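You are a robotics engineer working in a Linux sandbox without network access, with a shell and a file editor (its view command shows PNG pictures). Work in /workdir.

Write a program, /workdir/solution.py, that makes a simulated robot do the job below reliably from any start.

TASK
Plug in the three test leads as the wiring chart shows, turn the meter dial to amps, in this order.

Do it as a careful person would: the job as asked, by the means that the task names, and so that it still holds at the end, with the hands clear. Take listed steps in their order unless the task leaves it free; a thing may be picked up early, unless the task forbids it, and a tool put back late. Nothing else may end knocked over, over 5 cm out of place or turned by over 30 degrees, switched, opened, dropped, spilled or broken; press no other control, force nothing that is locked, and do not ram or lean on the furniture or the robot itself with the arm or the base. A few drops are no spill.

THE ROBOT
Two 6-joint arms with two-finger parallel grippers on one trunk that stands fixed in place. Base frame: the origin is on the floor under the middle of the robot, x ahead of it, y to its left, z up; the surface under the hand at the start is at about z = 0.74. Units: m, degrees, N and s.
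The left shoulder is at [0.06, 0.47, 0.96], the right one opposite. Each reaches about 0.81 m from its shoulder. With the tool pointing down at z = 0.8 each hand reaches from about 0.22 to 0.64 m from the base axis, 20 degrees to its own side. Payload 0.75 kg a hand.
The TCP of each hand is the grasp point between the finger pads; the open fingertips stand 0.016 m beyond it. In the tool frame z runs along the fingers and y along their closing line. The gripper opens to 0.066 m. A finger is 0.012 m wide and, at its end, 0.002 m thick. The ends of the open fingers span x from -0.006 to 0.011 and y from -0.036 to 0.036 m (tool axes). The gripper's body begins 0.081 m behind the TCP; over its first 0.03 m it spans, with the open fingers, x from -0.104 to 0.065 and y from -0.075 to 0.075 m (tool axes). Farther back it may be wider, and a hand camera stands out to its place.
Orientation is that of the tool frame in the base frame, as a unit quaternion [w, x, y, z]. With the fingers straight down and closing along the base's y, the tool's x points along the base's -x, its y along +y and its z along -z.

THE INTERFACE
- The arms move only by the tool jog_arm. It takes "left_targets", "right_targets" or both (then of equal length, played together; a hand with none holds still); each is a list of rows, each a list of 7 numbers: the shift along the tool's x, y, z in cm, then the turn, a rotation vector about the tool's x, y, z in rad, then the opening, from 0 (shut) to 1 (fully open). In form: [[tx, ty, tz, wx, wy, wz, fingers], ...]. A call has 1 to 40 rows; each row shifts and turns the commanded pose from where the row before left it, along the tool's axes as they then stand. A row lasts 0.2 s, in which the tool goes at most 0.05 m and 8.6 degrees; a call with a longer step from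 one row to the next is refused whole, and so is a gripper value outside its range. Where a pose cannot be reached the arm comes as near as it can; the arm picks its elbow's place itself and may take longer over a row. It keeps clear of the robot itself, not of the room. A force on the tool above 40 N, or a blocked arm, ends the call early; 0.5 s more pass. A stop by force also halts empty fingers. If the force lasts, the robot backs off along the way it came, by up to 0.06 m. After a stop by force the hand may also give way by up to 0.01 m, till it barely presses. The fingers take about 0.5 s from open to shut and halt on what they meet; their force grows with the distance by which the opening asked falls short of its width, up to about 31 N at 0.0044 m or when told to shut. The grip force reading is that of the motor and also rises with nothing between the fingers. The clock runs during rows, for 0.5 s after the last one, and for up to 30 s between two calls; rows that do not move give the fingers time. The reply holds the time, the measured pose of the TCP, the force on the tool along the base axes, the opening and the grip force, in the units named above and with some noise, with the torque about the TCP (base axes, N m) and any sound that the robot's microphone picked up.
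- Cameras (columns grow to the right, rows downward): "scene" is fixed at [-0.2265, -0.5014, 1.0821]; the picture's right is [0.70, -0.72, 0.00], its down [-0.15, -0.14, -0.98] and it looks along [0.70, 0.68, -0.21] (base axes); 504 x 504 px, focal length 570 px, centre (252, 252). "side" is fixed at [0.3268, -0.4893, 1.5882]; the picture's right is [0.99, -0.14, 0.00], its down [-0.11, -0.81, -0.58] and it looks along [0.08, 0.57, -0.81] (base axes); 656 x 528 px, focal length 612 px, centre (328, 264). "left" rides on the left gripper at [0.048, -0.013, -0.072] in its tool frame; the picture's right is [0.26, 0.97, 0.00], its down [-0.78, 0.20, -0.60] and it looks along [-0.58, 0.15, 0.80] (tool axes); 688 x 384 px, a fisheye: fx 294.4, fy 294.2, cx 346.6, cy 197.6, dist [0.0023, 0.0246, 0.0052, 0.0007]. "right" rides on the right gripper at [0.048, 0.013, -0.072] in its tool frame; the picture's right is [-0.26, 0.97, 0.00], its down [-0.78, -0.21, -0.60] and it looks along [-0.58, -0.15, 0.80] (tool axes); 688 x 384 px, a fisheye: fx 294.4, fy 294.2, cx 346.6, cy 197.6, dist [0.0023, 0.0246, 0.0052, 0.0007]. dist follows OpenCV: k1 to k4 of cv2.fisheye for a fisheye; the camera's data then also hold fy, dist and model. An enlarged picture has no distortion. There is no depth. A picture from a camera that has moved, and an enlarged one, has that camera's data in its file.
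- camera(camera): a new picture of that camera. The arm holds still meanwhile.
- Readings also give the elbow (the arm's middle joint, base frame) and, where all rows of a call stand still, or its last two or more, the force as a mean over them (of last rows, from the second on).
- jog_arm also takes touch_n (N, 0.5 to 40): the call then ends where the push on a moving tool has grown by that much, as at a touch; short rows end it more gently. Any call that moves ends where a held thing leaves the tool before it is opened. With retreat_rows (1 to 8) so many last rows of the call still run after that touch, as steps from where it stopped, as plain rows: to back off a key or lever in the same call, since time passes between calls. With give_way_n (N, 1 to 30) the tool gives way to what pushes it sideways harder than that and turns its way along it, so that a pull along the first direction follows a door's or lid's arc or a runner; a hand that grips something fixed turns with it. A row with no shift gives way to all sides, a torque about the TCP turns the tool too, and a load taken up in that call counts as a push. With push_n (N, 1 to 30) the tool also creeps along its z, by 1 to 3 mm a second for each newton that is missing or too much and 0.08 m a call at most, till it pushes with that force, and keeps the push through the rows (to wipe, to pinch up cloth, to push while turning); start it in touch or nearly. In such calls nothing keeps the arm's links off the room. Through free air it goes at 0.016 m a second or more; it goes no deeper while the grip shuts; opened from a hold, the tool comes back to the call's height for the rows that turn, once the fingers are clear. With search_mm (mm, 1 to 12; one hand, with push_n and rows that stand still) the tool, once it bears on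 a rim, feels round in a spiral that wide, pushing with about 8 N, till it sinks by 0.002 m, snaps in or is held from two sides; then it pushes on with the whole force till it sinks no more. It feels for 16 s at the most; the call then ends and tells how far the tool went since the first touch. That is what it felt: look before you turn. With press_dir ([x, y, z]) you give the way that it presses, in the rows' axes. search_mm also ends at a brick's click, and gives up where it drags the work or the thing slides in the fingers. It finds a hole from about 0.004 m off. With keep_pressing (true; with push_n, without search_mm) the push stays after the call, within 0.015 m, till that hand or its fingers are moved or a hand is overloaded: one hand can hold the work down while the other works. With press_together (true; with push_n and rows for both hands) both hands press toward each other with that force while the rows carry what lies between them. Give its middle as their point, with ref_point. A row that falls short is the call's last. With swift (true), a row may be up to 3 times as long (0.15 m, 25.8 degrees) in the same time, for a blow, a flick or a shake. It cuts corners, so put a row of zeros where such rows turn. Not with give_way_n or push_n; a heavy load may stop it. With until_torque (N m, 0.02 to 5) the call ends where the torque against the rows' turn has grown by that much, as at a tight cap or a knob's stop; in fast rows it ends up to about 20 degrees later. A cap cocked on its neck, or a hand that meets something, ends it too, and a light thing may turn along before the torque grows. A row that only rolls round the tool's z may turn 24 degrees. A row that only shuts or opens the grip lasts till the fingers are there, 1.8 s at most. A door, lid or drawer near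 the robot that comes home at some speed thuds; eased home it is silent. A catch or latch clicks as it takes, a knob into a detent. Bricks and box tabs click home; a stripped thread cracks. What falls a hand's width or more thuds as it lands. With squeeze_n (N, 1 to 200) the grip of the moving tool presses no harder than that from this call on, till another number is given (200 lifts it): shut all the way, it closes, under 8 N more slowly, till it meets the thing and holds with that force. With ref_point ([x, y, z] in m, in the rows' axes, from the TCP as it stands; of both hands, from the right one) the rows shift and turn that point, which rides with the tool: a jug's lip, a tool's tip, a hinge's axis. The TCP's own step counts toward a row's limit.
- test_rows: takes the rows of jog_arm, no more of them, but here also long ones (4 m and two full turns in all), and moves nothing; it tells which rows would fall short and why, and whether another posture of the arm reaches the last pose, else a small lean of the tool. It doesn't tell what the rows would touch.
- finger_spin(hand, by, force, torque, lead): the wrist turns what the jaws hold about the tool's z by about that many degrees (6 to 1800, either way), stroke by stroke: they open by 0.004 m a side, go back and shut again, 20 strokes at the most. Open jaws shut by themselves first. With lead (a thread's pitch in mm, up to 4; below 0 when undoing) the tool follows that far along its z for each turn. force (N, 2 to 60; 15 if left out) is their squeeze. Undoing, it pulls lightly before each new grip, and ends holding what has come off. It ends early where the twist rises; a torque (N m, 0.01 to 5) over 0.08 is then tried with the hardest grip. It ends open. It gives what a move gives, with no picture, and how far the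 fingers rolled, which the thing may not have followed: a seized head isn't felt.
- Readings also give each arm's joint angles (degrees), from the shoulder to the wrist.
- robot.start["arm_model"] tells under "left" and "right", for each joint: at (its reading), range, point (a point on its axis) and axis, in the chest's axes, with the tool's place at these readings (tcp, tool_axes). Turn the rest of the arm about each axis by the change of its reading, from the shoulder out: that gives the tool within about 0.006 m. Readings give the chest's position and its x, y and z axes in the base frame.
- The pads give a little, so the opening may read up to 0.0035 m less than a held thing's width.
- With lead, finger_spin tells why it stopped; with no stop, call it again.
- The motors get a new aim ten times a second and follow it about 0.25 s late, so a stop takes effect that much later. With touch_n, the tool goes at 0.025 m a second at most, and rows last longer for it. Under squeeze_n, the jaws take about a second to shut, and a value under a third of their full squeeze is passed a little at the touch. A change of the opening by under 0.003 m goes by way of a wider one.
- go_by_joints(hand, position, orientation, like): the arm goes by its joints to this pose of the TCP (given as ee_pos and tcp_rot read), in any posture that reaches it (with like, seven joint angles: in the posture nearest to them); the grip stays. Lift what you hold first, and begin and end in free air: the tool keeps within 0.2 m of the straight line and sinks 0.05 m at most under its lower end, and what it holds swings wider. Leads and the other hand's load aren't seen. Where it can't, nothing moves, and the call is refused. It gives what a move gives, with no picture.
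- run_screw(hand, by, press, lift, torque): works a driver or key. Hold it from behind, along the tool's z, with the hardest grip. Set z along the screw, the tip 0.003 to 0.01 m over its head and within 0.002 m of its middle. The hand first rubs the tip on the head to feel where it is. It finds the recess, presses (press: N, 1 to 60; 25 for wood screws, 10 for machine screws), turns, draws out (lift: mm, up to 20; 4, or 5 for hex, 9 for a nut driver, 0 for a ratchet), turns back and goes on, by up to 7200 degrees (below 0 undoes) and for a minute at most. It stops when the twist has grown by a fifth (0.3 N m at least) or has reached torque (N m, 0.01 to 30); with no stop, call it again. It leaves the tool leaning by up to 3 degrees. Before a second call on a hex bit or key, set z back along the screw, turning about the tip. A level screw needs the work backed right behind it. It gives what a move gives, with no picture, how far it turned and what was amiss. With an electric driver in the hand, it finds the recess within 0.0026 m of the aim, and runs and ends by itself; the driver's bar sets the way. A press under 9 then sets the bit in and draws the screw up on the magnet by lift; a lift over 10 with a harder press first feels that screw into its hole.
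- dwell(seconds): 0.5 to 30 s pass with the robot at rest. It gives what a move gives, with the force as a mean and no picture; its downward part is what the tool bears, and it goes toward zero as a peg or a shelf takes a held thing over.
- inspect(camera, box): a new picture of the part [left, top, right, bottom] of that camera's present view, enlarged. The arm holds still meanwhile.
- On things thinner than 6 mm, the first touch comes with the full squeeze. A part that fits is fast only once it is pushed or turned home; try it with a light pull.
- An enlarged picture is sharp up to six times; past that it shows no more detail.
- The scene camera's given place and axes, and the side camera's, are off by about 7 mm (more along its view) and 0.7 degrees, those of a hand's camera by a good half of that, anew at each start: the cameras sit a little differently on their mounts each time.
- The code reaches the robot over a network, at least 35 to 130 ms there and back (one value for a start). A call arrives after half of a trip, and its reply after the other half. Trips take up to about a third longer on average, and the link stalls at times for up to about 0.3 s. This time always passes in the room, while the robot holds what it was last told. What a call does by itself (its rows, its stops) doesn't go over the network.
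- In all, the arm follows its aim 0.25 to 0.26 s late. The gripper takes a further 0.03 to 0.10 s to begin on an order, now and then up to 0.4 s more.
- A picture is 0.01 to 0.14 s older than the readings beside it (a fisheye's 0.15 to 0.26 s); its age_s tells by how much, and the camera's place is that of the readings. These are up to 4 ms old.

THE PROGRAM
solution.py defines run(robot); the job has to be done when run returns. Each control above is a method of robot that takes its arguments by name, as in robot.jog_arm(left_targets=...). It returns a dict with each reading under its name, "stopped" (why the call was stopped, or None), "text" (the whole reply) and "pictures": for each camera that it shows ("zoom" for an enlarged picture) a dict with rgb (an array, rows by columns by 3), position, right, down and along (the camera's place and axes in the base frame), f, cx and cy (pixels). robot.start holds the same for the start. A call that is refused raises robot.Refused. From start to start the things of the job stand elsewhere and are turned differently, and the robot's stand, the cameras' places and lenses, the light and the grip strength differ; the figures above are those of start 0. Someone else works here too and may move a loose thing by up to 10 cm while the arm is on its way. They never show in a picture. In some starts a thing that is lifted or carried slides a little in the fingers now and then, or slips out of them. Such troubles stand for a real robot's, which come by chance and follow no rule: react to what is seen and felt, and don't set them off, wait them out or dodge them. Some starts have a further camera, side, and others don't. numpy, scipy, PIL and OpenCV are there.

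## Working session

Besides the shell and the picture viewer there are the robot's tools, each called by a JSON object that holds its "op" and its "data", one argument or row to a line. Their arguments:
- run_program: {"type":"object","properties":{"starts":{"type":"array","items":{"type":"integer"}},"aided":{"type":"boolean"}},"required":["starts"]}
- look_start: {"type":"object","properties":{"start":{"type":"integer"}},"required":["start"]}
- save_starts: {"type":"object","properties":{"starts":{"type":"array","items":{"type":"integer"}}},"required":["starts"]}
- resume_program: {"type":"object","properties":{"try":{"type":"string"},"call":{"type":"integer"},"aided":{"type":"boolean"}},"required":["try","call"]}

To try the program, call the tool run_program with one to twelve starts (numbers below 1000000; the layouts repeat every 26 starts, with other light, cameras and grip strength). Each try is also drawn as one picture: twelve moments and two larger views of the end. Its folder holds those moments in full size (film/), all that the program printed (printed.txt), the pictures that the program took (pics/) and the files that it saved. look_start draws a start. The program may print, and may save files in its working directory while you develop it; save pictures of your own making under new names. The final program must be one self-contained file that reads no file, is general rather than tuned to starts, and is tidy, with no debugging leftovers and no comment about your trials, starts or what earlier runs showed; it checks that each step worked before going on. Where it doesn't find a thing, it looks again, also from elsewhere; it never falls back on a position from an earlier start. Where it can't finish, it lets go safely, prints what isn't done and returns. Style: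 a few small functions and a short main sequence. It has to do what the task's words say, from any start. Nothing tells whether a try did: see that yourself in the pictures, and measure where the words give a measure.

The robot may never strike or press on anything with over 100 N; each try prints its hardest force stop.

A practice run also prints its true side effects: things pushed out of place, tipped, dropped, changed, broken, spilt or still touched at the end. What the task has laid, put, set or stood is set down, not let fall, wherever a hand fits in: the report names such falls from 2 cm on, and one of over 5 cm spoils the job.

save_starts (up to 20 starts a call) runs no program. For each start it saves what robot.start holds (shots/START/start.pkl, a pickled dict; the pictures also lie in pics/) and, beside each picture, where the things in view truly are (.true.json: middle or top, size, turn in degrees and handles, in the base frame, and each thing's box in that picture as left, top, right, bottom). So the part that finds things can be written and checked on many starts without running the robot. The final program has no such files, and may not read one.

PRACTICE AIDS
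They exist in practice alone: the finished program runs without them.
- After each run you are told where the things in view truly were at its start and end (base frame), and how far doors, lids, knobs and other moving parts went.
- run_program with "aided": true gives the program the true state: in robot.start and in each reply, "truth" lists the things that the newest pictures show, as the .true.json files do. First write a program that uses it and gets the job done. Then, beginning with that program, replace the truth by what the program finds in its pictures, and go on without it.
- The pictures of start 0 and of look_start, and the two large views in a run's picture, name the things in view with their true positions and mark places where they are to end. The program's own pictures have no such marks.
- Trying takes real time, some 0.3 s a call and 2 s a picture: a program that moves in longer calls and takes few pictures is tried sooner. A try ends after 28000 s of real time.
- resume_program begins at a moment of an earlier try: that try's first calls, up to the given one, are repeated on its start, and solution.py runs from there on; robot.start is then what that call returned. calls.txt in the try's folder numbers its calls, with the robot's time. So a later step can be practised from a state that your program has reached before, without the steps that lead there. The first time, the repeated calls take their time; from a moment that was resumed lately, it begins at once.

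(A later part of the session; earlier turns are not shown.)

```bash
cd /workdir && cat src/p5_job.py
```

```text
# ---------------------------------------------------------------- looking and getting about

WIDE, CLOSE = [186, 0, 506, 320], [216, 50, 476, 310]
FINGERTIPS = shift(2.5, 0, 16)
FLAT = (20, 20, 20, 0.5, 0.5, 20)
LIKELY = {"black": 0.52, "yellow": 0.6, "red": 0.65}


class Hand(Arm):
    """An arm with its camera, at work on the bench."""

    def __init__(self, robot, side, bench):
        super().__init__(robot, side)
        self.bench, self.other = bench, None
        self.rest_pose = shift(260, -400 * self.sign, 1050) @ turn(y=180)
        self.mount, self.mount_score = None, 0.45
        self.load = None  # the plug in the fingers, as it lay, and the hold with which it was taken

    def see(self, box):
        view = View(self.robot.inspect(camera=self.side, box=box)["pictures"]["zoom"])
        if self.mount_score < 0.7 and self.width > 40:
            self.find_mount(view)
        if self.mount is not None:
            view.pose = self.pose @ self.mount
        note(pose=view.pose, tool=self.pose)  #D
        return view

    def find_mount(self, view):
        """Work out where the camera truly sits, from where it sees the fingertips."""
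        look = fingertips(self.width)
        guesses = [self.pose @ FINGERTIPS @ shift(-0.55 * z, 0, z) for z in range(-12, 13, 4)]
        score, tips = view.align(look, view.search(look, guesses, 14, 0.8)[0], (0.8, 0.3), (20, 20, 20, 0.05, 0.05, 0.5))
        say("mount", self.side, round(score, 2), place(inv(self.pose @ FINGERTIPS) @ tips))  #D
        if score > self.mount_score:
            self.mount, self.mount_score = FINGERTIPS @ inv(tips) @ view.pose, score

    def travel(self, goal, *onward):
        """Go to the goal, high enough to clear what stands on the way, with the other arm out of it."""
        if goal is not self.rest_pose:
            self.other.park()
        for height in max(self.pose[2, 3], goal[2, 3]) + np.arange(0, 200, 30):
            stops = [raised(self.pose, height), raised(goal, height)]
            if height > 990 or all(self.bench.clearance(self.forward(joints)) > 25 for joints in self.line(*stops)):
                break
        self.move(*[stop for stop, end in zip(stops, (self.pose, goal)) if distance(stop, end) > 1], goal, *onward)

    def park(self):
        if distance(self.pose, self.rest_pose) > 30:
            self.travel(self.rest_pose)

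    def look_at(self, point, slant=0):
        """Look down at a point of the bench, and note the devices and the loose plugs that show."""
        self.forget_tilt()
        self.opening = FULL_OPENING
        target = shift(*point[:2], TABLE + 20) @ turn(z=0.7 * heading(point[:2] - self.shoulder[:2]))
        poses = [target @ turn(y=195 - tilt) @ shift(78, 20 * self.sign, -230) for tilt in range(slant, 66, 5)]
        self.travel(next((pose for pose in poses if self.slack(pose) > 0), poses[-1]))
        view = self.see(WIDE)
        faces = sorted(((*find_face(view, device), device) for device in FACES), key=lambda found: -found[0])
        say("   faces", [(d, round(sc, 2)) for sc, _, d in faces])  #D
        faces = {device: pose for score, pose, device in faces if score > (0.4 if device in self.bench.unseen else 0.5)}
        self.bench.unseen -= set(faces)
        fix = next((self.level(upright(device, pose), UP) for device, pose in faces.items()), np.eye(4))
        view.pose = fix @ view.pose
        self.bench.faces.update({device: standing(device, fix @ pose) for device, pose in faces.items()})
        seated = [self.bench.socket(*socket) @ shift(-15) for socket in self.bench.filled]
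        plugs = [plug for plug in find_plugs(view, COLOURS) if all(view.apart(plug.pose, pose) > 15 for pose in seated)]
        self.bench.plugs = plugs + [old for old in self.bench.plugs if not any(
            new.colour == old.colour and distance(new.pose, old.pose) < 60 for new in plugs)]
        self.forget_tilt()
        say("LOOK", self.side, point[:2], {d: brief(self.bench.faces[d]) for d in faces}, [f"{p.colour} {p.score:.2f} {brief(p.pose)}" for p in plugs])  #D
        return plugs


def upright(device, face):
    return face[:3, 1 if device == "supply" else 2]


def standing(device, face):
    """The nearest pose in which the device stands flat on the table."""
    pose = shift(*place(face)[:2], TABLE) @ turn(z=heading(face[:, 0]))
    return pose @ (turn(x=90) if device == "supply" else shift(z=-BODIES[device][0][2]))


def find_face(view, device):
    if device == "supply":
        guesses = [shift(*view.ground(TABLE + 70)) @ turn(z=yaw) @ turn(x=90) @ shift(0, -70, depth)
                   for yaw in range(-150, -29, 15) for depth in range(-160, 161, 40)]
    else:
        guesses = [shift(*view.ground(TABLE - BODIES[device][0][2])) @ turn(z=yaw) for yaw in range(-160, -19, 5)]
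    return view.align(FACES[device], view.search(FACES[device], guesses, 180, 3)[0], (3, 1.5, 0.8), (20, 20, 20, 10, 10, 10))


def find_plugs(view, colours):
    guesses = [shift(*view.ground(TABLE + 6)) @ turn(z=yaw) for yaw in range(0, 360, 12)]
    reach = 0.7 * distance(view.pose, guesses[0])
    fits = [(*view.align(PLUGS[colour], guess @ turn(z=flip), (1.5, 0.8), FLAT), colour) for colour in colours
            for guess in view.search(PLUGS[colour], guesses, reach, 2, count=5) if view.colour(guess) == colour
            for flip in (0, 180)]
    plugs = []
    for score, pose, colour in sorted(fits, key=lambda fit: -fit[0]):
        if score > LIKELY[colour] and all(view.apart(pose, plug.pose) > 14 for plug in plugs):
            plugs.append(Plug(score, colour, pose))
    return plugs


def nearest(hands, point):
    return min(hands, key=lambda hand: norm(hand.shoulder[:2] - point[:2]))


def find_devices(hands, bench):
    """Look for each unseen device where it last stood, and then along the back of the bench."""
    for device, face in list(bench.faces.items()):
        if device in bench.unseen:
            nearest(hands, place(face)).look_at(place(face), 25)
    for slant, x, y in grid((25, 40), (540, 620, 460), (190, 20, -170, -300, -60, 320)):
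        if not bench.unseen:
            return
        nearest(hands, (x, y)).look_at(np.array([x, y]), int(slant))
    raise Trouble("a device wasn't found")


def find_plug(hands, bench, colour, side):
    """Look for a lead's loose plug where one was seen, then on this side of the bench (1 is left), then all over."""
    hints = sorted((place(plug.pose) for plug in bench.plugs if plug.colour == colour), key=lambda at: -side * at[1])
    places = np.vstack([grid([370], (190, 320, 60, -190, -60, -320)), grid([490, 270], (200, 350, 50, -90, -230, -370))])
    for slant in (10, 0, 35):
        for point in [*hints, *places * (1, side)]:
            found = [plug for plug in nearest(hands, point).look_at(point, slant) if plug.colour == colour]
            if found:
                return max(found, key=lambda plug: side * plug.pose[1, 3])
    raise Trouble(f"no loose {colour} plug was found")


# ---------------------------------------------------------------- handling plugs


def sight_plug(hand, colour, guess, reach):
    view, look = hand.see(CLOSE), PLUGS[colour]
    guesses = [guess @ turn(z=yaw) for yaw in range(-20, 21, 10)]
    score, pose = view.align(look, view.search(look, guesses, reach, 1.2)[0], (1.2, 0.6, 0.3), FLAT)
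    say("sight", colour, round(score, 2), brief(pose), place(inv(guess) @ pose), rotation_vector(inv(guess) @ pose))  #D
    note(plug=pose, colour=colour)  #D
    if score < LIKELY[colour] - 0.15 or view.colour(pose) != colour:
        raise Trouble(f"the {colour} plug isn't where it was seen")
    return pose


def pick_up(hand, plug, hold):
    """Take a lying plug; returns its pose in the tool's frame."""
    hand.opening = 56
    height = next((h for h in range(100, 160, 15) if hand.bench.clearance(above(plug.pose @ hold, plug.pose, h)) > 20), 160)
    hand.travel(above(plug.pose @ hold, plug.pose, height))
    first, start = sight_plug(hand, plug.colour, plug.pose, 30), place(hand.pose)
    hand.opening = 30
    hand.move(above(first @ hold, first, height - 15), above(first @ hold, first, 30))
    pose = sight_plug(hand, plug.colour, first, 14)
    way = place(hand.pose) - start
    pose = shift(*place(hand.level(place(first) - place(pose) + way, way) @ pose)) @ turn(z=heading(pose[:, 0]))
    say("tilt", rotation_vector(hand.tilt))  #D
    hand.opening = 24
    hand.move(above(pose @ hold, pose, 14), step=10)
    touch_down(hand, pose @ hold, 8)
    seen = sight_plug(hand, plug.colour, pose, 6)  #D
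    say("at plug", place(hold @ inv(hand.pose) @ seen), "strain", hand.strain(np.eye(4)))  #D
    hand.load = plug, hold
    hand.grip(0)
    held = inv(grasp(np.degrees(np.arcsin(hand.pose[:3, 2] @ pose[:3, 0])), flip=180 * (hold[0, 0] < 0)))
    say("closed", place(inv(hand.pose @ held) @ seen))  #D
    hand.move(above(hand.pose, pose, 18), step=10)
    check_grip(hand)
    held = sight_held(hand, plug.colour, held)
    hand.bench.plugs = [other for other in hand.bench.plugs if other is not plug]
    hand.move(above(hand.pose, pose, 70))
    hand.forget_tilt()
    return held


def advance(hand, held, frame, step, free):
    """Step a held frame along this frame's x axis until it meets something; up to `free` there is only air."""
    for _ in range(10):
        depth = place(inv(frame) @ hand.pose @ held)[0]
        if depth < free:
            hand.tare()
        elif hand.strain(held) @ frame[:3, 0] > 3.5:
            return
        hand.nudge(held, frame @ shift(depth + step), frame[:3, 0])
        trace("step", hand, held, frame)  #D


def touch_down(hand, tool, doubt):
    """Lower the hand to this pose, and on until it bears lightly on what is under it."""
    frame = shift(*place(tool @ FINGERTIPS)) @ turn(y=90)
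    tips = inv(tool) @ frame
    advance(hand, tips, frame, 4.5, -doubt)
    hand.press(tips, hand.pose @ tips, 2)
    trace("down", hand, tips, frame)  #D


def sight_held(hand, colour, held):
    """The pose of the plug in the fingers, true above all at the tip of its pin."""
    view, look = hand.see(CLOSE), PLUGS[colour]
    score, body = view.align(look, view.search(look, [hand.pose @ held], 8, 0.6)[0], (0.6, 0.3), (10, 1, 0.01, 0.01, 0.01, 0.1))
    tip_score, pose = view.align(PIN, view.search(PIN, [body], 3, 0.3)[0], (0.4, 0.2), (5, 5, 0.01, 0.01, 0.01, 0.01))
    say("in hand", round(score, 2), place(inv(hand.pose @ held) @ body), rotation_vector(inv(hand.pose @ held) @ body), "tip", round(tip_score, 2), place(inv(body) @ pose))  #D
    note(plug=pose, colour=colour)  #D
    return inv(hand.pose) @ (pose if tip_score > 0.25 else body)


def check_grip(hand):
    if not 8 < hand.width < 16:
        raise Trouble("the plug isn't in the fingers")


def lay_down(hand, spot):
    plug, hold = hand.load
    hand.travel(above(spot @ hold, spot, 70), above(spot @ hold, spot, 24))
    touch_down(hand, spot @ hold, 18)
    hand.relax()
    hand.grip(24)
    hand.load = None
    hand.bench.plugs.append(plug._replace(pose=spot))
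    hand.move(above(hand.pose, spot, 90))


def sight_socket(hand, socket, bearing, reach):
    """Find the socket from close by, level the hand by its device, and return the frame of its mouth."""
    device, bench = socket[0], hand.bench
    view, look, face = hand.see(WIDE), FACES[device]._replace(window=SOCKET_ROWS[device]), bench.faces[device]
    if reach:
        row = shift(y=SOCKETS[device][socket[1]][1])
        guesses = [face @ row @ shift(z=z) @ turn(z=yaw) @ inv(row) for yaw in (-6, 0, 6) for z in range(-18, 19, 6)]
        face = view.search(look, guesses, reach, 1.2)[0]
    score, face = view.align(look, face, (1.2, 0.6, 0.3))
    if score < 0.35:
        raise Trouble(f"the {device} isn't where it was seen")
    note(face=face, socket=socket)  #D
    old = bench.socket(*socket, bearing)  #D
    bench.faces[device] = hand.level(upright(device, face), UP) @ face
    say("socket", round(score, 2), "moved", place(inv(old) @ bench.socket(*socket, bearing)), "tilt", rotation_vector(hand.tilt))  #D
    return bench.socket(*socket, bearing)


def push_home(hand, pin, mouth):
    """Push harder while the pin gives way; true once it snaps home, false if it stands on the face or sticks."""
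    start, *aside = place(inv(mouth) @ hand.pose @ pin)
    depth, force = start, 3
    for stroke in range(18):
        rocking = turn(*2.5 * np.roll(CIRCLE[9 * stroke % 36], 1) * (force > 13))
        hand.press(pin, mouth @ shift(depth, *aside) @ rocking, force)
        trace(f"push {force}", hand, pin, mouth)  #D
        before, depth = depth, place(inv(mouth) @ hand.pose @ pin)[0]
        if "snap" in hand.words:
            hand.press(pin, mouth @ shift(depth, *aside), 7)
            return True
        force += 2
        if force > (23 if depth > min(start + 4, 7) else 7) or depth > PIN_LENGTH + 10:
            break
    return False


def slide_in(hand, pin, mouth, aim):
    """Slide a pin that stands on the face to the hole. Its touch tells how far along the line of sight its tip is."""
    eye, tip = (place(inv(mouth) @ hand.pose @ frame) for frame in (hand.mount, pin))
    say("touch", tip, eye + (tip - eye) * eye[0] / (eye[0] - tip[0]))  #D
    pin[:3, 3] = carry(inv(hand.pose) @ mouth, eye + (tip - eye) * eye[0] / (eye[0] - tip[0]))
    for _ in range(4):
        tip = place(inv(mouth) @ hand.pose @ pin)
        if tip[0] < 2 and norm(aim - tip[1:]) > 0.5:
            hand.nudge(pin, mouth @ shift(*tip + (0.5, *np.clip(aim - tip[1:], -2.5, 2.5))), mouth[:3, 0])
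            trace("slide", hand, pin, mouth)  #D


def push_in(hand, pin, socket, bearing):
    """Feed the pin into the socket from just before it; true once it is home."""
    mouth = sight_socket(hand, socket, bearing, 0)
    note(pin=pin)  #D
    advance(hand, pin, mouth, 2.5, -3.5)
    for aim in ((0, 0), (0, -2), (0, 2), (1.5, 0), (-1.5, 0)):
        if push_home(hand, pin, mouth):
            return True
        hand.press(pin, hand.pose @ pin, 1.5)
        check_grip(hand)
        mouth = sight_socket(hand, socket, bearing, 0)
        note(pin=pin)  #D
        depth = place(inv(mouth) @ hand.pose @ pin)[0]
        if depth > 5:  # It sticks askew; a new grip lets it line up with the hole.
            hand.grip(16)
            hand.grip(0)
        elif depth > -5:
            slide_in(hand, pin, mouth, aim)
        else:
            return False
    return push_home(hand, pin, mouth)


def plug_in(hand, held, socket):
    bench = hand.bench
    mark(bench, hand, held=held, socket=socket)  #D
    bearing = bench.best_bearing(hand, socket, inv(held))[1]
    pin, mouth = held @ PIN_TIP, bench.socket(*socket, bearing)
    say("INSERT", socket, hand.side, "bearing", np.round(bench.best_bearing(hand, socket, inv(held))))  #D
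    lookout = facing(mouth, pin)
    hand.travel(shift(*mouth[:3, :3] @ (-30, 0, 25)) @ lookout, lookout)
    check_grip(hand)
    mouth = sight_socket(hand, socket, bearing, 40)
    hand.move(mouth @ shift(-20) @ inv(pin), mouth @ shift(-11) @ inv(pin), step=10)
    hand.nudge(pin, mouth @ shift(-7), mouth[:3, 0])
    done = push_in(hand, pin, socket, bearing)
    with contextlib.suppress(Trouble):  #D
        seen = sight_socket(hand, socket, bearing, 0)  #D
        note(pin=held @ PIN_TIP, done=done)  #D
        say("RESULT", socket, done, "pin at", place(inv(seen) @ hand.pose @ held @ PIN_TIP), rotation_vector(inv(seen) @ hand.pose @ pin))  #D
    hand.relax()
    if not done:
        hand.move(shift(*-30 * mouth[:3, 0]) @ hand.pose, step=6)
        raise Trouble(f"the plug didn't go into {socket[0]} {socket[1]}")
    bench.filled.add(socket)
    hand.load = None
    hand.grip(19)
    hand.move(hand.pose @ shift(z=-30), shift(z=40) @ hand.pose @ shift(z=-70), step=12)
    hand.forget_tilt()


def connect(hands, bench, colour):
    """Plug in a loose end of a lead, or lay it where it can be taken; true once both ends are in."""
    sockets = [socket for socket in WIRING[colour] if socket not in bench.filled]
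    anchor = next((bench.socket(*socket) for socket in WIRING[colour] if socket in bench.filled), None)
    plug = find_plug(hands, bench, colour, 1 if sockets[0] == WIRING[colour][0] else -1)
    socket = sockets[0 if plug.pose[1, 0] > 0 else -1]
    plan = bench.plan_plugging(hands, plug.pose, socket)
    if plan:
        hand, hold = plan
        say("PICK", colour, brief(plug.pose), hand.side, "for", socket, "hold", hold[:3, 2].round(2).tolist())  #D
        plug_in(hand, pick_up(hand, plug, hold), socket)
    else:
        hand, hold, spot = bench.plan_shifting(hands, plug.pose, socket, anchor)
        say("SHIFT", colour, brief(plug.pose), hand.side, "to", brief(spot), "hold", hold[:3, 2].round(2).tolist(), hold[0, 0].round())  #D
        pick_up(hand, plug, hold)
        lay_down(hand, spot)
    return bench.filled >= set(WIRING[colour])


# ---------------------------------------------------------------- the dial


def sight_dial(hand, reach):
    """Find the meter from above; returns how far its dial stands turned from OFF."""
    view, look, face = hand.see(WIDE), FACES["meter"], hand.bench.faces["meter"]
    guesses = [face @ shift(z=z) @ turn(z=yaw) for yaw in range(-15, 16, 5) for z in (-12, 0, 12)]
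    score, face = view.align(look, view.search(look, guesses, reach, 1.5)[0], (1.5, 0.8, 0.5))
    if score < 0.35:
        raise Trouble("the meter isn't where it was seen")
    guesses = [face @ DIAL_TOP @ turn(z=180 - angle) for angle in range(-6, 142, 3)]
    pointer = view.search(DIAL, guesses, 1.5, 0.5)[0]
    note(dial=pointer)  #D
    say("dial", round(score, 2), "moved", place(inv(hand.bench.faces["meter"]) @ face), rotation_vector(inv(hand.bench.faces["meter"]) @ face), "angle", -heading(-(inv(face) @ pointer)[:, 0]))  #D
    hand.bench.faces["meter"] = hand.level(upright("meter", face), UP) @ face
    return -heading(-(inv(face) @ pointer)[:, 0])


def turn_dial(hands, bench):
    """Straddle the dial's bar and roll the wrist; true if the dial then points at amps."""
    hand = nearest(hands, place(bench.faces["meter"]))

    def fork(angle, height, aside=0):
        """The tool with its fingertips this far above the bar, leaning no more than the arm's reach demands."""
        top = bench.faces["meter"] @ DIAL_TOP
        axis = np.cross(place(top) - hand.shoulder, UP)
        leans = [turn(*axis * lean / norm(axis))[:3, :3] for lean in range(0, 30, 2)]
        lean = next((lean for lean in leans if hand.inverse(tilted(top @ turn(x=180), lean))[2] > 46), leans[-1])
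        return tilted(top @ shift(aside, 0, height) @ turn(z=-angle) @ turn(x=180), lean) @ inv(FINGERTIPS)

    hand.opening = FULL_OPENING
    hand.travel(fork(0, 70, 60))
    angle = sight_dial(hand, 60)
    if angle < AMPS - 8:
        # Shut fingers come in from the side, so that no cable gets between them, and they leave the same way.
        hand.grip(2)
        hand.move(fork(0, 14, 50), fork(0, 12), fork(angle, 10), step=15)
        hand.grip(23)
        for height in (3, -4, -9):
            hand.nudge(FINGERTIPS, fork(angle, height) @ FINGERTIPS, UP)
        say("at dial", place(inv(fork(angle, -9)) @ hand.pose), hand.strain(FINGERTIPS), hand.pose[:3, 2].round(2).tolist())  #D
        hand.grip(10)
        with contextlib.suppress(Trouble):
            hand.move(*[fork(turned, -9) for turned in np.linspace(angle, AMPS + 6, 30)])
        say("turned", place(inv(fork(AMPS, -9)) @ hand.pose), rotation_vector(inv(fork(AMPS, -9)) @ hand.pose), hand.width, hand.force)  #D
        hand.relax()
        hand.grip(23)
        hand.move(shift(z=26) @ hand.pose, fork(0, 17), fork(0, 20, 50), fork(0, 70, 60), step=15)
        hand.grip(FULL_OPENING)
        angle = sight_dial(hand, 30)
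    hand.forget_tilt()
    return angle >= AMPS - 8


AMPS = 135
# The wiring chart: each lead's sockets, the left one first.
WIRING = {"black": (("supply", "-"), ("jig", "-")),
          "yellow": (("jig", "+"), ("meter", "COM")),
          "red": (("supply", "+"), ("meter", "A"))}


def let_go(hand):
    """After a mishap, lay a held plug back where it came from and lift the hand clear."""
    if distance(hand.pose, hand.rest_pose) < 30:
        return
    hand.relax()
    hand.forget_tilt()
    if not (hand.load and hand.width > 8):
        hand.load = None
        hand.grip(24)
    hand.move(shift(z=30) @ hand.pose @ shift(z=-30), step=15)
    hand.rebase()
    if hand.load:
        lay_down(hand, hand.load[0].pose)


def persist(step, hands, bench, *details):
    """Repeat a step until it says that it is done, looking anew after each mishap."""
    mishaps = (Trouble, hands[0].robot.Refused)
    for _ in range(9):
        try:
            find_devices(hands, bench)
            mark(bench, hands[0])  #D
            if step(hands, bench, *details):
                return True
        except mishaps as mishap:
            print(f"Trying again: {mishap}")
            say(f"TROUBLE #{SPY[0].n}", mishap)  #D
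            bench.unseen = set(FACES)
            for hand in hands:
                with contextlib.suppress(*mishaps):
                    let_go(hand)
    return False


def run(robot):
    bench = Bench()
    hands = [Hand(robot, side, bench) for side in ("left", "right")]
    hands[0].other, hands[1].other = hands[::-1]
    restore(bench, hands)  #D
    if all(persist(connect, hands, bench, colour) for colour in WIRING) and persist(turn_dial, hands, bench):
        print("All three leads are plugged in, and the dial points at amps.")
        say("ALL DONE")  #D
    else:
        empty = [" ".join(socket) for sockets in WIRING.values() for socket in sockets if socket not in bench.filled]
        print("Not done:", ", ".join([f"the plug for {socket}" for socket in empty] + ["the dial"]))
    for hand in hands:
        hand.park()
```

```bash
cd /workdir && cat src/dbg.py; for f in tools/build.sh tools/resume.sh tools/show.sh tools/brief.sh tools/ov.py tools/lib.py; do echo "== $f"; cat $f; done; ls tools
```

```text
# ================================================================ development aids
import builtins, pickle, time, traceback
np.set_printoptions(precision=1, suppress=True, linewidth=200)
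LOG = []; SPY = []; CALLS = []
def say(*a):
    with open("out.txt", "a") as f: builtins.print(*a, file=f)
def note(**k): LOG[-1].update({a: np.array(b) if isinstance(b, np.ndarray) else b for a, b in k.items()})
def brief(T): return "(%d %d %d|%d)" % (*place(T).round(), heading(T[:, 0]))
def trace(tag, hand, held, frame): say("  " + tag, place(inv(frame) @ hand.pose @ held), rotation_vector(inv(frame) @ hand.pose @ held).round().astype(int), "s", (hand.strain(held) @ frame[:3, :3]).round().astype(int), "F", (-hand.force @ frame[:3, :3]).round().astype(int))
STATE = None
def mark(bench, hand, **extra):
    say("MARK", SPY[0].n, 't', SPY[0].last['time'])
    pickle.dump((SPY[0].n, dict(bench.__dict__, plugs=[tuple(p) for p in bench.plugs]), {h.side: {k: (tuple(v[0]), v[1]) if k == 'load' and v else v for k, v in h.__dict__.items() if k not in ('robot', 'bench', 'other')} for h in (hand, hand.other)}, hand.side, extra), open(f'state{SPY[0].n}.pkl', 'wb'))
def restore(bench, hands):
    if STATE:
        import base64
        SPY[0].n, b, hs, side, extra = pickle.loads(base64.b64decode(STATE))
        bench.__dict__.update(b, plugs=[Plug(*p) for p in b['plugs']])
        for h in hands: h.__dict__.update(hs[h.side]); h.load = h.load and (Plug(*h.load[0]), h.load[1])
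        if extra: plug_in(hands[side == 'right'], **extra)
class Spy:
    def __init__(s, robot):
        s.r = robot; s.Refused = robot.Refused; s.n = 0; s.t0 = time.time(); SPY.append(s)
        s.start = s.last = robot.start if 'time' in robot.start else robot.dwell(seconds=0.5)
    def __getattr__(s, name):
        def call(**k):
            if s.last['time'] > 750: raise RuntimeError('too long')
            r = getattr(s.r, name)(**k); s.n += 1
            if 'time' in r:
                s.last = r; d = k.get('hand', 'left' if 'left_targets' in k else 'right')
                extra = [l for l in r['text'].split('\n') if l and not l.startswith(('time:', 'left_', 'right_', 'chest', 'stops so far', 'left joints', 'right joints'))]
                say(f"   #{s.n} {d[0]}{len(k.get(d+'_targets',[]))} t={r['time']} rt={time.time()-s.t0:.0f} p={np.multiply(r[d+'_ee_pos'],1000)} q={np.delete(r[d+'_joint angles'],2).round().astype(int)} F={np.array(r[d+'_wrist_force'])} w={r[d+'_width']*1000:.1f}")
                if extra or r['stopped']: say(f"EVENT #{s.n}", r['stopped'] or '', [e for e in extra if e != r['stopped']])
            for key, p in r.get('pictures', {}).items():
                q = dict(p); q['rgb'] = None
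                LOG.append(dict(n=s.n, key=key, args=k, pic=q, truth=r.get('truth'), state={a: b for a, b in s.last.items() if a not in ('pictures', 'text', 'truth')}))
                say(f"   #{s.n} pic")
            return r
        return call
_run = run
def run(robot):
    try: _run(Spy(robot))
    except Exception: say("CRASH", traceback.format_exc()[-700:])
    finally:
        say("END t", SPY[0].last['time'], "rt", round(time.time() - SPY[0].t0)); pickle.dump(LOG, open('log.pkl', 'wb')); pickle.dump(CALLS, open('calls.pkl', 'wb'))
== tools/build.sh
cd /workdir; cat src/p[0-9]*.py src/dbg.py $@ > solution.py; python3 -c "import ast;ast.parse(open('solution.py').read())"
== tools/resume.sh
# usage: resume.sh RUN CALL : builds a solution.py that starts from that mark
cd /workdir; echo "STATE = '$(base64 -w0 runs/$1*/state$2.pkl)'" > /tmp/state.py; sh tools/build.sh /tmp/state.py
== tools/show.sh
# usage: show.sh RUNGLOB
for d in /workdir/runs/$1*; do echo "== $d"; grep -v "^   " $d/out.txt; done
== tools/brief.sh
for d in /workdir/runs/$1*; do echo "== $d"; grep -v "^  \|^sight\|^socket\|^tilt\|^MARK\|^mount\|^closed\|heard: snap\|^at plug\|^LOOK\|^in hand\|^INSERT" $d/out.txt | cut -c1-220; done
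== tools/ov.py
# usage: ov.py RUN cols size n n n ...   overlays of the logged fits
from lib import *
run=glob.glob('runs/'+sys.argv[1]+'*')[0]; cols=int(sys.argv[2]); size=int(sys.argv[3]); ns=sys.argv[4:]
ims=[]
E={l['n']:l for l in entries(run)}
for a in ns:
    raw=a.endswith('r'); full=a.endswith('f'); n=int(a.rstrip('rf'))
    l=E[n]; v=view(l); v.pose=l.get('pose',v.pose); it=[]
    if 'plug' in l: it.append((PLUGS[l['colour']],l['plug']))
    if 'pin' in l: it.append((PLUGS['red'],l['tool']@l['pin']@inv(PIN_TIP)))
    if 'face' in l: it.append((FACES[l['socket'][0]],l['face']))
    if 'dial' in l: it.append((DIAL,l['dial']))
    crop=None if full or not it else 1.3
    if raw: it=[(it[0][0]._replace(parts=[]),it[0][1])]
    im=overlay(v,it,crop,size,1.4)
    cv2.putText(im,str(n),(5,15),0,.5,(0,255,255)); ims.append(im)
while len(ims)%cols: ims.append(0*ims[0])
cv2.imwrite('v/o.png',np.vstack([np.hstack(ims[i:i+cols]) for i in range(0,len(ims),cols)]))
== tools/lib.py
import json,glob,pickle,sys,time,os
exec(''.join(open(f).read() for f in sorted(glob.glob('src/p[0-9]*.py'))))
from mont import mont
np.set_printoptions(precision=1, suppress=True, linewidth=200)
def entries(run):
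    log=pickle.load(open(run+'/log.pkl','rb'))
    fs=[f for f in sorted(glob.glob(run+'/pics/*.png')) if '/000_' not in f]
    fs=fs[len(fs)-len(log):]
    for l,f in zip(log,fs): l['file']=f
    return log
def view(l):
    p=dict(l['pic']);p['rgb']=cv2.imread(l['file'])[...,::-1];return View(p)
def tool(l):
    s=l['args']['camera'];T=shift(*np.multiply(l['state'][s+'_ee_pos'],1000));T[:3,:3]=Rotation.from_quat(np.roll(l['state'][s+'_tcp_rot'],-1)).as_matrix();return T
def truth(run):
    T=pickle.load(open(run+'/truth.pkl','rb'));F={};PL=[]
    for t in T:
        D=shift(*np.multiply(t['centre'][:2],1000),740)@turn(z=t.get('yaw',0))
        if t['name']=='bench supply':F['supply']=D@shift(y=-90)@turn(x=90)
        if t['name']=='test jig':F['jig']=D@shift(z=30)
        if t['name']=='orange multimeter':F['meter']=D@shift(z=36)
    for c in('black','yellow','red'):
        Ld=[t for t in T if t['name']==c+' test lead']
        for t in T:
            if t['name']==c+' banana plug' and Ld:
                p=np.array(t['centre'])*1000;e=min(np.array(Ld[0]['corners'])*1000,key=lambda e:norm(e-p))
                if all(norm(p-place(o))>8 for _,o in PL): PL.append((c,shift(*p)@turn(z=heading(p-e))))
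    return F,PL
def proj(v,P):
    u=carry(inv(v.pose),P)@v.lens.T;return u[...,:2]/u[...,2:]
def overlay(v,items,crop=None,size=300,gain=1):
    im=cv2.convertScaleAbs(v.rgb[...,::-1],alpha=gain);o=np.zeros(2);k=size/im.shape[0]
    if crop:
        look,pose=items[0][:2];w=look.window;u=proj(v,carry(pose,grid(w[:2],w[2:],[0])));c=(u.min(0)+u.max(0))/2;h=np.ptp(u,axis=0).max()/2*crop;o=c-h;k=size/2/h
    im=cv2.warpAffine(blur(im,max(.01,.4/k)),np.array([[k,0,-o[0]*k],[0,k,-o[1]*k]]),(size,size),flags=cv2.INTER_CUBIC)
    for it in items:
        for _,p in it[0].parts:
            cv2.polylines(im,[cv2.convexHull(np.int32((proj(v,carry(it[1],p))-o)*k*16))],True,(255,255,0),1,cv2.LINE_AA,4)
        if len(it)>2: cv2.putText(im,it[2],tuple(int(x) for x in np.clip((proj(v,place(it[1]))-o)*k+[10,0],0,size-30)),0,.45,(255,255,255))
    return im
RUNS=sorted(glob.glob('runs/015_*')+glob.glob('runs/016_*'))
def flat(v,pose,w,k):
    seen=inv(v.pose)@pose;W=v.lens@seen[:3,[0,1,3]]@[[1/k,0,w[0]],[0,1/k,w[2]],[0,0,1]]
    return cv2.warpPerspective(v.rgb[...,::-1],W,(int((w[1]-w[0])*k),int((w[3]-w[2])*k)),flags=cv2.WARP_INVERSE_MAP|cv2.INTER_CUBIC)
def marks(im,w,k,step=5):
    im=np.ascontiguousarray(np.uint8(np.clip(im,0,255)))
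    for x in range(-200,200,step):
        for y in range(-200,200,step):
            cv2.drawMarker(im,(int((x-w[0])*k),int((y-w[2])*k)),(255,255,0),0,3 if x and y else 7)
        if x%(2*step)==0:
            cv2.putText(im,str(x),(int((x-w[0])*k)-8,12),0,.35,(0,255,255));cv2.putText(im,str(x),(0,int((x-w[2])*k)+4),0,.35,(0,255,255))
    return im
def cview(run,l):
    v=view(l);v.pose=tool(l)@pickle.load(open('dev/mounts.pkl','rb'))[run,l['args']['camera']];return v
brief.sh
build.sh
cond.py
err0.py
feas.py
g.py
id.py
last.sh
lib.py
mont.py
ov.py
rect0.py
rect1.py
rect2.py
rect3.py
resume.sh
show.sh
summ.py
summ2.py
t1.py
t10.py
t11.py
t2.py
t3.py
t4.py
t5.py
t6.py
t7.py
t8.py
t9.py
```

```bash
cd /workdir && sh tools/show.sh 028_start1 | cut -c1-200 | head -150
```

```text
== /workdir/runs/028_start1
mount left 0.42 [-2.3  2.5  2.5]
LOOK left [540. 190.] {'supply': '(457 234 740|-75)'} []
mount left 0.42 [-3.7  3.5  4.6]
LOOK left [540.  20.] {'jig': '(554 41 770|-95)', 'meter': '(573 -99 776|-78)'} ['black 0.72 (432 -110 749|-81)']
MARK 5 t 12.1
mount right 0.7 [ 1.7 -3.1 -4.4]
LOOK right [ 432.1 -109.8] {'meter': '(569 -111 776|-84)', 'jig': '(564 28 770|-101)'} ['yellow 0.84 (340 -220 748|-92)', 'black 0.65 (431 -110 741|-86)']
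PICK black (431 -110 741|-86) left for ('jig', '-') hold [0.64, 0.09, -0.76]
mount left 0.61 [-1.4  2.2  2.1]
sight black 0.68 (431 -110 751|-79) [-0.3  0.1 10.2] [-0.  0.  7.]
sight black 0.69 (432 -106 752|-79) [-3.4  1.5  0.5] [0.  0.1 0.3]
tilt [ 3.7 -0.9  0.5]
  step [-10.4   0.3  -0.9] [0 0 0] s [0 0 1] F [ 4  3 -2]
  step [-6.1  1.4  0.9] [-1  0  0] s [ 0 -1 -1] F [ 3 -1 -1]
  step [-0.6 -0.  -0.9] [ 0  0 -1] s [-1 -1  0] F [4 1 0]
  step [-0.7 -0.8  1.6] [-1 -1 -1] s [ 4  0 -1] F [ 8 -3  1]
  down [-0.5 -0.8  1.9] [-1  0 -2] s [ 5  2 -2] F [ 7  6 -5]
sight black 0.62 (436 -102 752|-78) [-1.   3.3 -0.5] [0.  0.1 1.1]
at plug [-2.1  1.6 -1. ] strain [-2.2  1.9 -4.9]
closed [-1.9  2.5 -0.2]
in hand 0.46 [-0.6 -0.7 -0. ] [ 0.  -0.  -0.1] tip 0.27 [ 0.5 -0.2 -0. ]
MARK 24 t 53.6
INSERT ('jig', '-') left bearing [ 12. -90.]
socket 0.82 moved [  2.7 -11.2  19.9] tilt [ 2.6 -3.2  0. ]
socket 0.83 moved [ 1.  -0.1  1.8] tilt [ 2.8 -2.6 -0. ]
  step [-4.5  1.4  1.4] [ 0 -2  0] s [-1 -1 -1] F [ 4  4 -4]
  step [-4.9  0.6 -2.2] [ 0 -1  0] s [ 3 -1  2] F [ 5  2 -4]
  step [-0.5 -0.4  1.3] [ 0 -2  0] s [-2  0 -1] F [ 3  1 -2]
  step [-0.8  0.4 -2.4] [ 0 -1  0] s [1 0 1] F [ 4  0 -2]
  step [ 1.6  0.1 -0. ] [ 0 -2  0] s [1 0 1] F [ 7  2 -2]
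  step [ 2.4  0.1 -0.6] [-1 -2  1] s [3 0 2] F [ 7  3 -1]
  step [ 2.6 -0.7 -1. ] [ 1 -2 -1] s [5 1 3] F [ 9  2 -3]
  push 3 [ 5.1 -0.8 -1.9] [ 0 -1  0] s [1 0 2] F [ 4 -4  3]
  push 5 [ 7.2 -1.2 -1.9] [ 0 -1  1] s [ 5 -1  3] F [ 6 -1  2]
  push 7 [11.2 -1.1 -1.6] [ 0 -1  0] s [ 7 -2  4] F [ 6 -5  3]
  push 9 [13.3 -1.3 -1.7] [ 0 -1  0] s [12 -3  6] F [10 -4  3]
EVENT #41  ['heard: snap']
  push 11 [17.  -1.3 -1.4] [ 0 -1  0] s [14 -5  7] F [ 8 -3  6]
socket 0.64 moved [ 0.2 -0.   1.3] tilt [ 2.6 -2.4 -0. ]
RESULT ('jig', '-') True pin at [17.5 -1.1 -2.5] [ 0.4 -0.9  0.3]
MARK 46 t 79.9
mount left 0.59 [-1.6  2.   2. ]
LOOK left [370. 190.] {'supply': '(451 233 740|-75)', 'jig': '(552 43 770|-94)'} ['red 0.89 (245 311 747|90)', 'yellow 0.83 (330 161 748|93)', 'black 0.66 (362 307 742|116)']
SHIFT black (362 307 742|116) left to (315 249 746|116) hold [-0.63, 0.0, -0.78] -1.0
mount left 0.72 [-1.1  2.6  1.9]
sight black 0.69 (369 321 743|120) [  8.8 -12.    1.2] [-0.   0.1  3.7]
sight black 0.67 (366 323 740|120) [ 3.6  1.6 -2.4] [-0.2  0.3  0.3]
tilt [1.7 2.9 0.5]
  step [-8.4 -0.5 -1. ] [0 0 0] s [-1  1  1] F [ 4  1 -3]
  step [-4.4  0.9  0.1] [-1  0  0] s [ 0 -1  0] F [ 5  1 -3]
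  step [-1.3  0.9  0.3] [-1 -1  0] s [ 2 -1  0] F [17  0  3]
EVENT #58 stopped in row 1 (left hand): the force on the tool passed its limit at 40 N (the readings are from after the stop); the commanded pose is now the measured one []
TROUBLE #58 the left arm stopped early
LOOK left [451.4 232.6] {'supply': '(454 234 740|-74)'} ['yellow 0.83 (335 158 744|94)', 'black 0.67 (364 306 744|117)']
LOOK left [552.1  43. ] {'jig': '(551 42 770|-94)', 'meter': '(572 -98 776|-78)'} []
MARK 67 t 127.7
LOOK left [363.7 306.3] {'supply': '(456 234 740|-74)'} ['red 0.90 (248 310 748|91)', 'yellow 0.77 (337 159 743|94)', 'black 0.67 (366 306 740|117)']
SHIFT black (366 306 740|117) left to (315 262 746|117) hold [-0.63, 0.0, -0.78] -1.0
sight black 0.69 (369 321 743|120) [11.4 -9.2  3. ] [-0.   0.1  2.9]
sight black 0.67 (366 323 740|120) [ 3.9  1.4 -2.9] [-0.2  0.3  0.2]
tilt [1.7 2.7 0.6]
  step [-9.6  0.8 -0.4] [0 0 0] s [ 0 -1  0] F [ 4  2 -4]
  step [-5.9  1.   0.4] [ 0 -1  0] s [ 1 -1  0] F [ 4  0 -5]
  step [-3.5 -1.2  0.3] [ 0 -1 -1] s [ 3  1 -1] F [18  1  0]
  step [-4.3 -0.7  2.8] [-1 -1 -1] s [ 8  1 -3] F [31  0  4]
  down [-4.3  0.6  3.2] [-1 -2 -1] s [ 2  0 -2] F [19  1 -3]
sight black 0.61 (364 324 737|121) [-0.2  0.2 -3.5] [-0.1  0.2  0.8]
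at plug [ 1.2  3.1 -7.4] strain [-1.8  0.1 -1.5]
closed [3.8 3.  4.9]
in hand 0.19 [-17.1  -0.3  -0. ] [ 0. -0.  0.] tip 0.12 [ 0.4 -0.5  0. ]
  step [-19.9  -0.1   0.8] [ 0 -1  0] s [ 1  0 -1] F [ 5 -1 -2]
  step [-15.8   0.    0.4] [ 0 -1  0] s [0 0 0] F [ 6 -1  0]
  step [-11.4  -0.2  -0.9] [0 0 0] s [0 0 1] F [ 6  0 -1]
  step [-7.2  0.1  0.3] [-1 -1  0] s [1 0 0] F [ 6 -1  0]
  step [-2.2 -0.4 -1. ] [-1 -1  0] s [0 1 1] F [ 7 -1  0]
  step [-0.1 -1.5  0. ] [ 0 -2 -1] s [2 3 1] F [11 -1  2]
  step [ 0.7 -1.9  1. ] [-1 -2 -1] s [6 5 0] F [22 -5  6]
  down [ 0.5 -2.3  1.4] [-1 -2 -1] s [ 2  2 -1] F [11 -2  3]
MARK 97 t 176.9
LOOK left [315.  262.1] {'supply': '(453 234 740|-74)'} ['red 0.87 (246 310 747|90)', 'black 0.67 (315 243 740|116)']
PICK black (315 243 740|116) left for ('supply', '-') hold [0.64, -0.0, -0.77]
sight black 0.63 (308 237 736|117) [-2.1  9.1 -4.8] [0.  0.1 0.5]
sight black 0.56 (308 243 734|118) [ 5.3 -2.7 -2.2] [0.1 0.1 1.2]
tilt [ 4.7 -0.1 -0.3]
  step [-5.7 -0.9  0.1] [ 0  0 -1] s [1 1 0] F [-7 10 -9]
  step [-4.7 -0.5 -0.3] [ 0 -1 -1] s [4 1 0] F [-2 10 -7]
  down [-4.6 -0.5 -0.4] [ 0 -1 -1] s [ 4  1 -1] F [-3 10 -7]
sight black 0.5 (309 243 739|117) [-2.7  0.7  4.3] [-0.  -0.  -0.5]
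at plug [-2.5  0.2 -0.3] strain [-1.3  1.3 -3.6]
closed [-2.7  0.4 -0.6]
in hand 0.5 [-2.8 -0.2 -0. ] [-0.  -0.  -0.2] tip 0.42 [ 0.7 -0.1 -0. ]
MARK 113 t 206.6
INSERT ('supply', '-') left bearing [12. 90.]
socket 0.75 moved [-7.   8.  -2.9] tilt [ 2.7 -1.6  0. ]
socket 0.65 moved [ 1.6 -0.9  1.3] tilt [ 2.9 -1.6 -0. ]
  step [-5.8  0.1 -0.9] [0 0 1] s [0 0 1] F [ 5 -7 -6]
  step [-4.1 -0.1 -0.5] [ 0 -1 -1] s [1 0 0] F [ 4 -5 -3]
  step [-1.7 -0.5  0.3] [ 0 -1 -1] s [0 1 0] F [ 5 -6 -3]
  step [0.8 0.3 0.4] [0 0 0] s [ 0  0 -1] F [ 5 -5 -4]
  step [ 1.2 -0.1  0.2] [0 0 0] s [ 2  0 -1] F [ 8 -8 -4]
  step [ 4.1 -0.7 -1.2] [ 0  0 -1] s [2 1 0] F [ 8 -7 -3]
  step [ 7.  -1.  -1.1] [-1  0  0] s [2 2 1] F [ 5 -1 -2]
  step [ 8.3 -0.8 -1. ] [-1  0  0] s [4 3 2] F [ 8 -5 -1]
  push 3 [ 9.5 -1.2 -1.2] [-1  0  1] s [ 0  1 -2] F [ 6 -9 -7]
  push 5 [10.4 -1.1 -1.1] [-1  0  0] s [ 2  2 -2] F [ 9 -8 -5]
  push 7 [11.5 -0.9 -1.1] [-1  0  0] s [ 3  2 -1] F [10 -5 -6]
  push 9 [12. -1. -1.] [-1  0  1] s [6 3 0] F [12 -7 -4]
  push 11 [12.4 -1.1 -1.1] [-1  0  1] s [7 4 1] F [13 -9 -6]
  push 13 [14.5 -1.3 -1.1] [0 0 1] s [7 5 2] F [12 -8 -3]
EVENT #133  ['heard: snap']
  push 15 [16.7 -0.3 -1.1] [-1 -2  2] s [9 4 3] F [18 -4 -9]
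socket 0.51 moved [-0.  -0.7  0.2] tilt [ 2.9 -2.1  0. ]
RESULT ('supply', '-') True pin at [16.9 -0.4 -1.7] [-0.2 -1.   0.5]
MARK 138 t 234.9
LOOK left [336.9 158.6] {'jig': '(552 46 770|-94)'} ['red 0.88 (242 309 746|91)', 'yellow 0.80 (330 160 747|94)']
PICK yellow (330 160 747|94) left for ('jig', '+') hold [0.64, -0.0, -0.77]
sight yellow 0.73 (324 155 738|94) [-4.3  5.9 -9. ] [-0.1  0.2 -0.1]
TROUBLE #142 the yellow plug isn't where it was seen
LOOK left [446.7 238.7] {'supply': '(455 234 740|-74)'} ['yellow 0.82 (335 159 745|94)']
LOOK left [552.2  45.5] {'jig': '(556 46 770|-95)', 'meter': '(577 -95 776|-78)'} []
MARK 150 t 266.9
LOOK left [335.4 159.1] {} ['red 0.87 (239 293 740|91)', 'yellow 0.80 (327 144 749|95)']
PICK yellow (327 144 749|95) left for ('jig', '+') hold [0.54, -0.0, -0.84]
sight yellow 0.72 (324 153 738|94) [  9.3   2.2 -11.1] [-0.1  0.2 -0.8]
TROUBLE #154 the yellow plug isn't where it was seen
LOOK left [454.7 234.1] {'supply': '(455 235 740|-74)'} ['yellow 0.83 (336 159 744|94)']
LOOK left [556.4  45.7] {'jig': '(557 46 770|-95)', 'meter': '(577 -94 776|-78)'} []
MARK 162 t 299.3
LOOK left [335.7 159. ] {} ['red 0.86 (239 292 740|91)', 'yellow 0.80 (327 144 749|94)']
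PICK yellow (327 144 749|94) left for ('jig', '+') hold [0.54, -0.0, -0.84]
sight yellow 0.72 (324 153 738|94) [  9.6   2.2 -11.2] [-0.1  0.2 -0.8]
TROUBLE #166 the yellow plug isn't where it was seen
LOOK left [454.6 234.6] {'supply': '(455 234 740|-74)'} ['yellow 0.83 (336 159 745|94)']
LOOK left [556.7  46. ] {'jig': '(557 46 770|-95)', 'meter': '(577 -94 776|-78)'} []
MARK 174 t 332.1
LOOK left [335.5 158.9] {} ['red 0.87 (239 293 740|91)', 'yellow 0.80 (327 145 749|94)']
PICK yellow (327 145 749|94) left for ('jig', '+') hold [0.64, -0.0, -0.77]
sight yellow 0.72 (324 155 737|93) [  9.8   1.9 -12.3] [-0.1  0.2 -1. ]
sight yellow 0.73 (325 159 736|94) [ 4.8 -1.5 -0.8] [-0.   0.3  0.8]
tilt [ 3.3 -0.8 -0.1]
  step [-7.3 -0.2  0.1] [ 0  0 -1] s [2 0 0] F [-4  6 -3]
  step [-4.9 -2.6  1.5] [ 0 -1 -2] s [ 4  3 -2] F [-5 12 -7]
  down [-4.6 -2.5  1.2] [ 0  0 -2] s [ 4  2 -1] F [-4  4 -4]
sight yellow 0.68 (326 163 736|95) [ 0.8 -0.2 -1.2] [ 0.1 -0.1  0.4]
TROUBLE #185 the yellow plug isn't where it was seen
LOOK left [454.6 234.3] {'supply': '(455 234 740|-74)'} ['yellow 0.83 (336 159 744|94)']
LOOK left [557.   45.7] {'jig': '(557 46 770|-95)', 'meter': '(577 -94 776|-78)'} []
MARK 193 t 371.8
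LOOK left [335.6 159. ] {'jig': '(551 45 770|-94)'} ['red 0.88 (242 310 746|91)', 'yellow 0.80 (329 160 747|94)']
```

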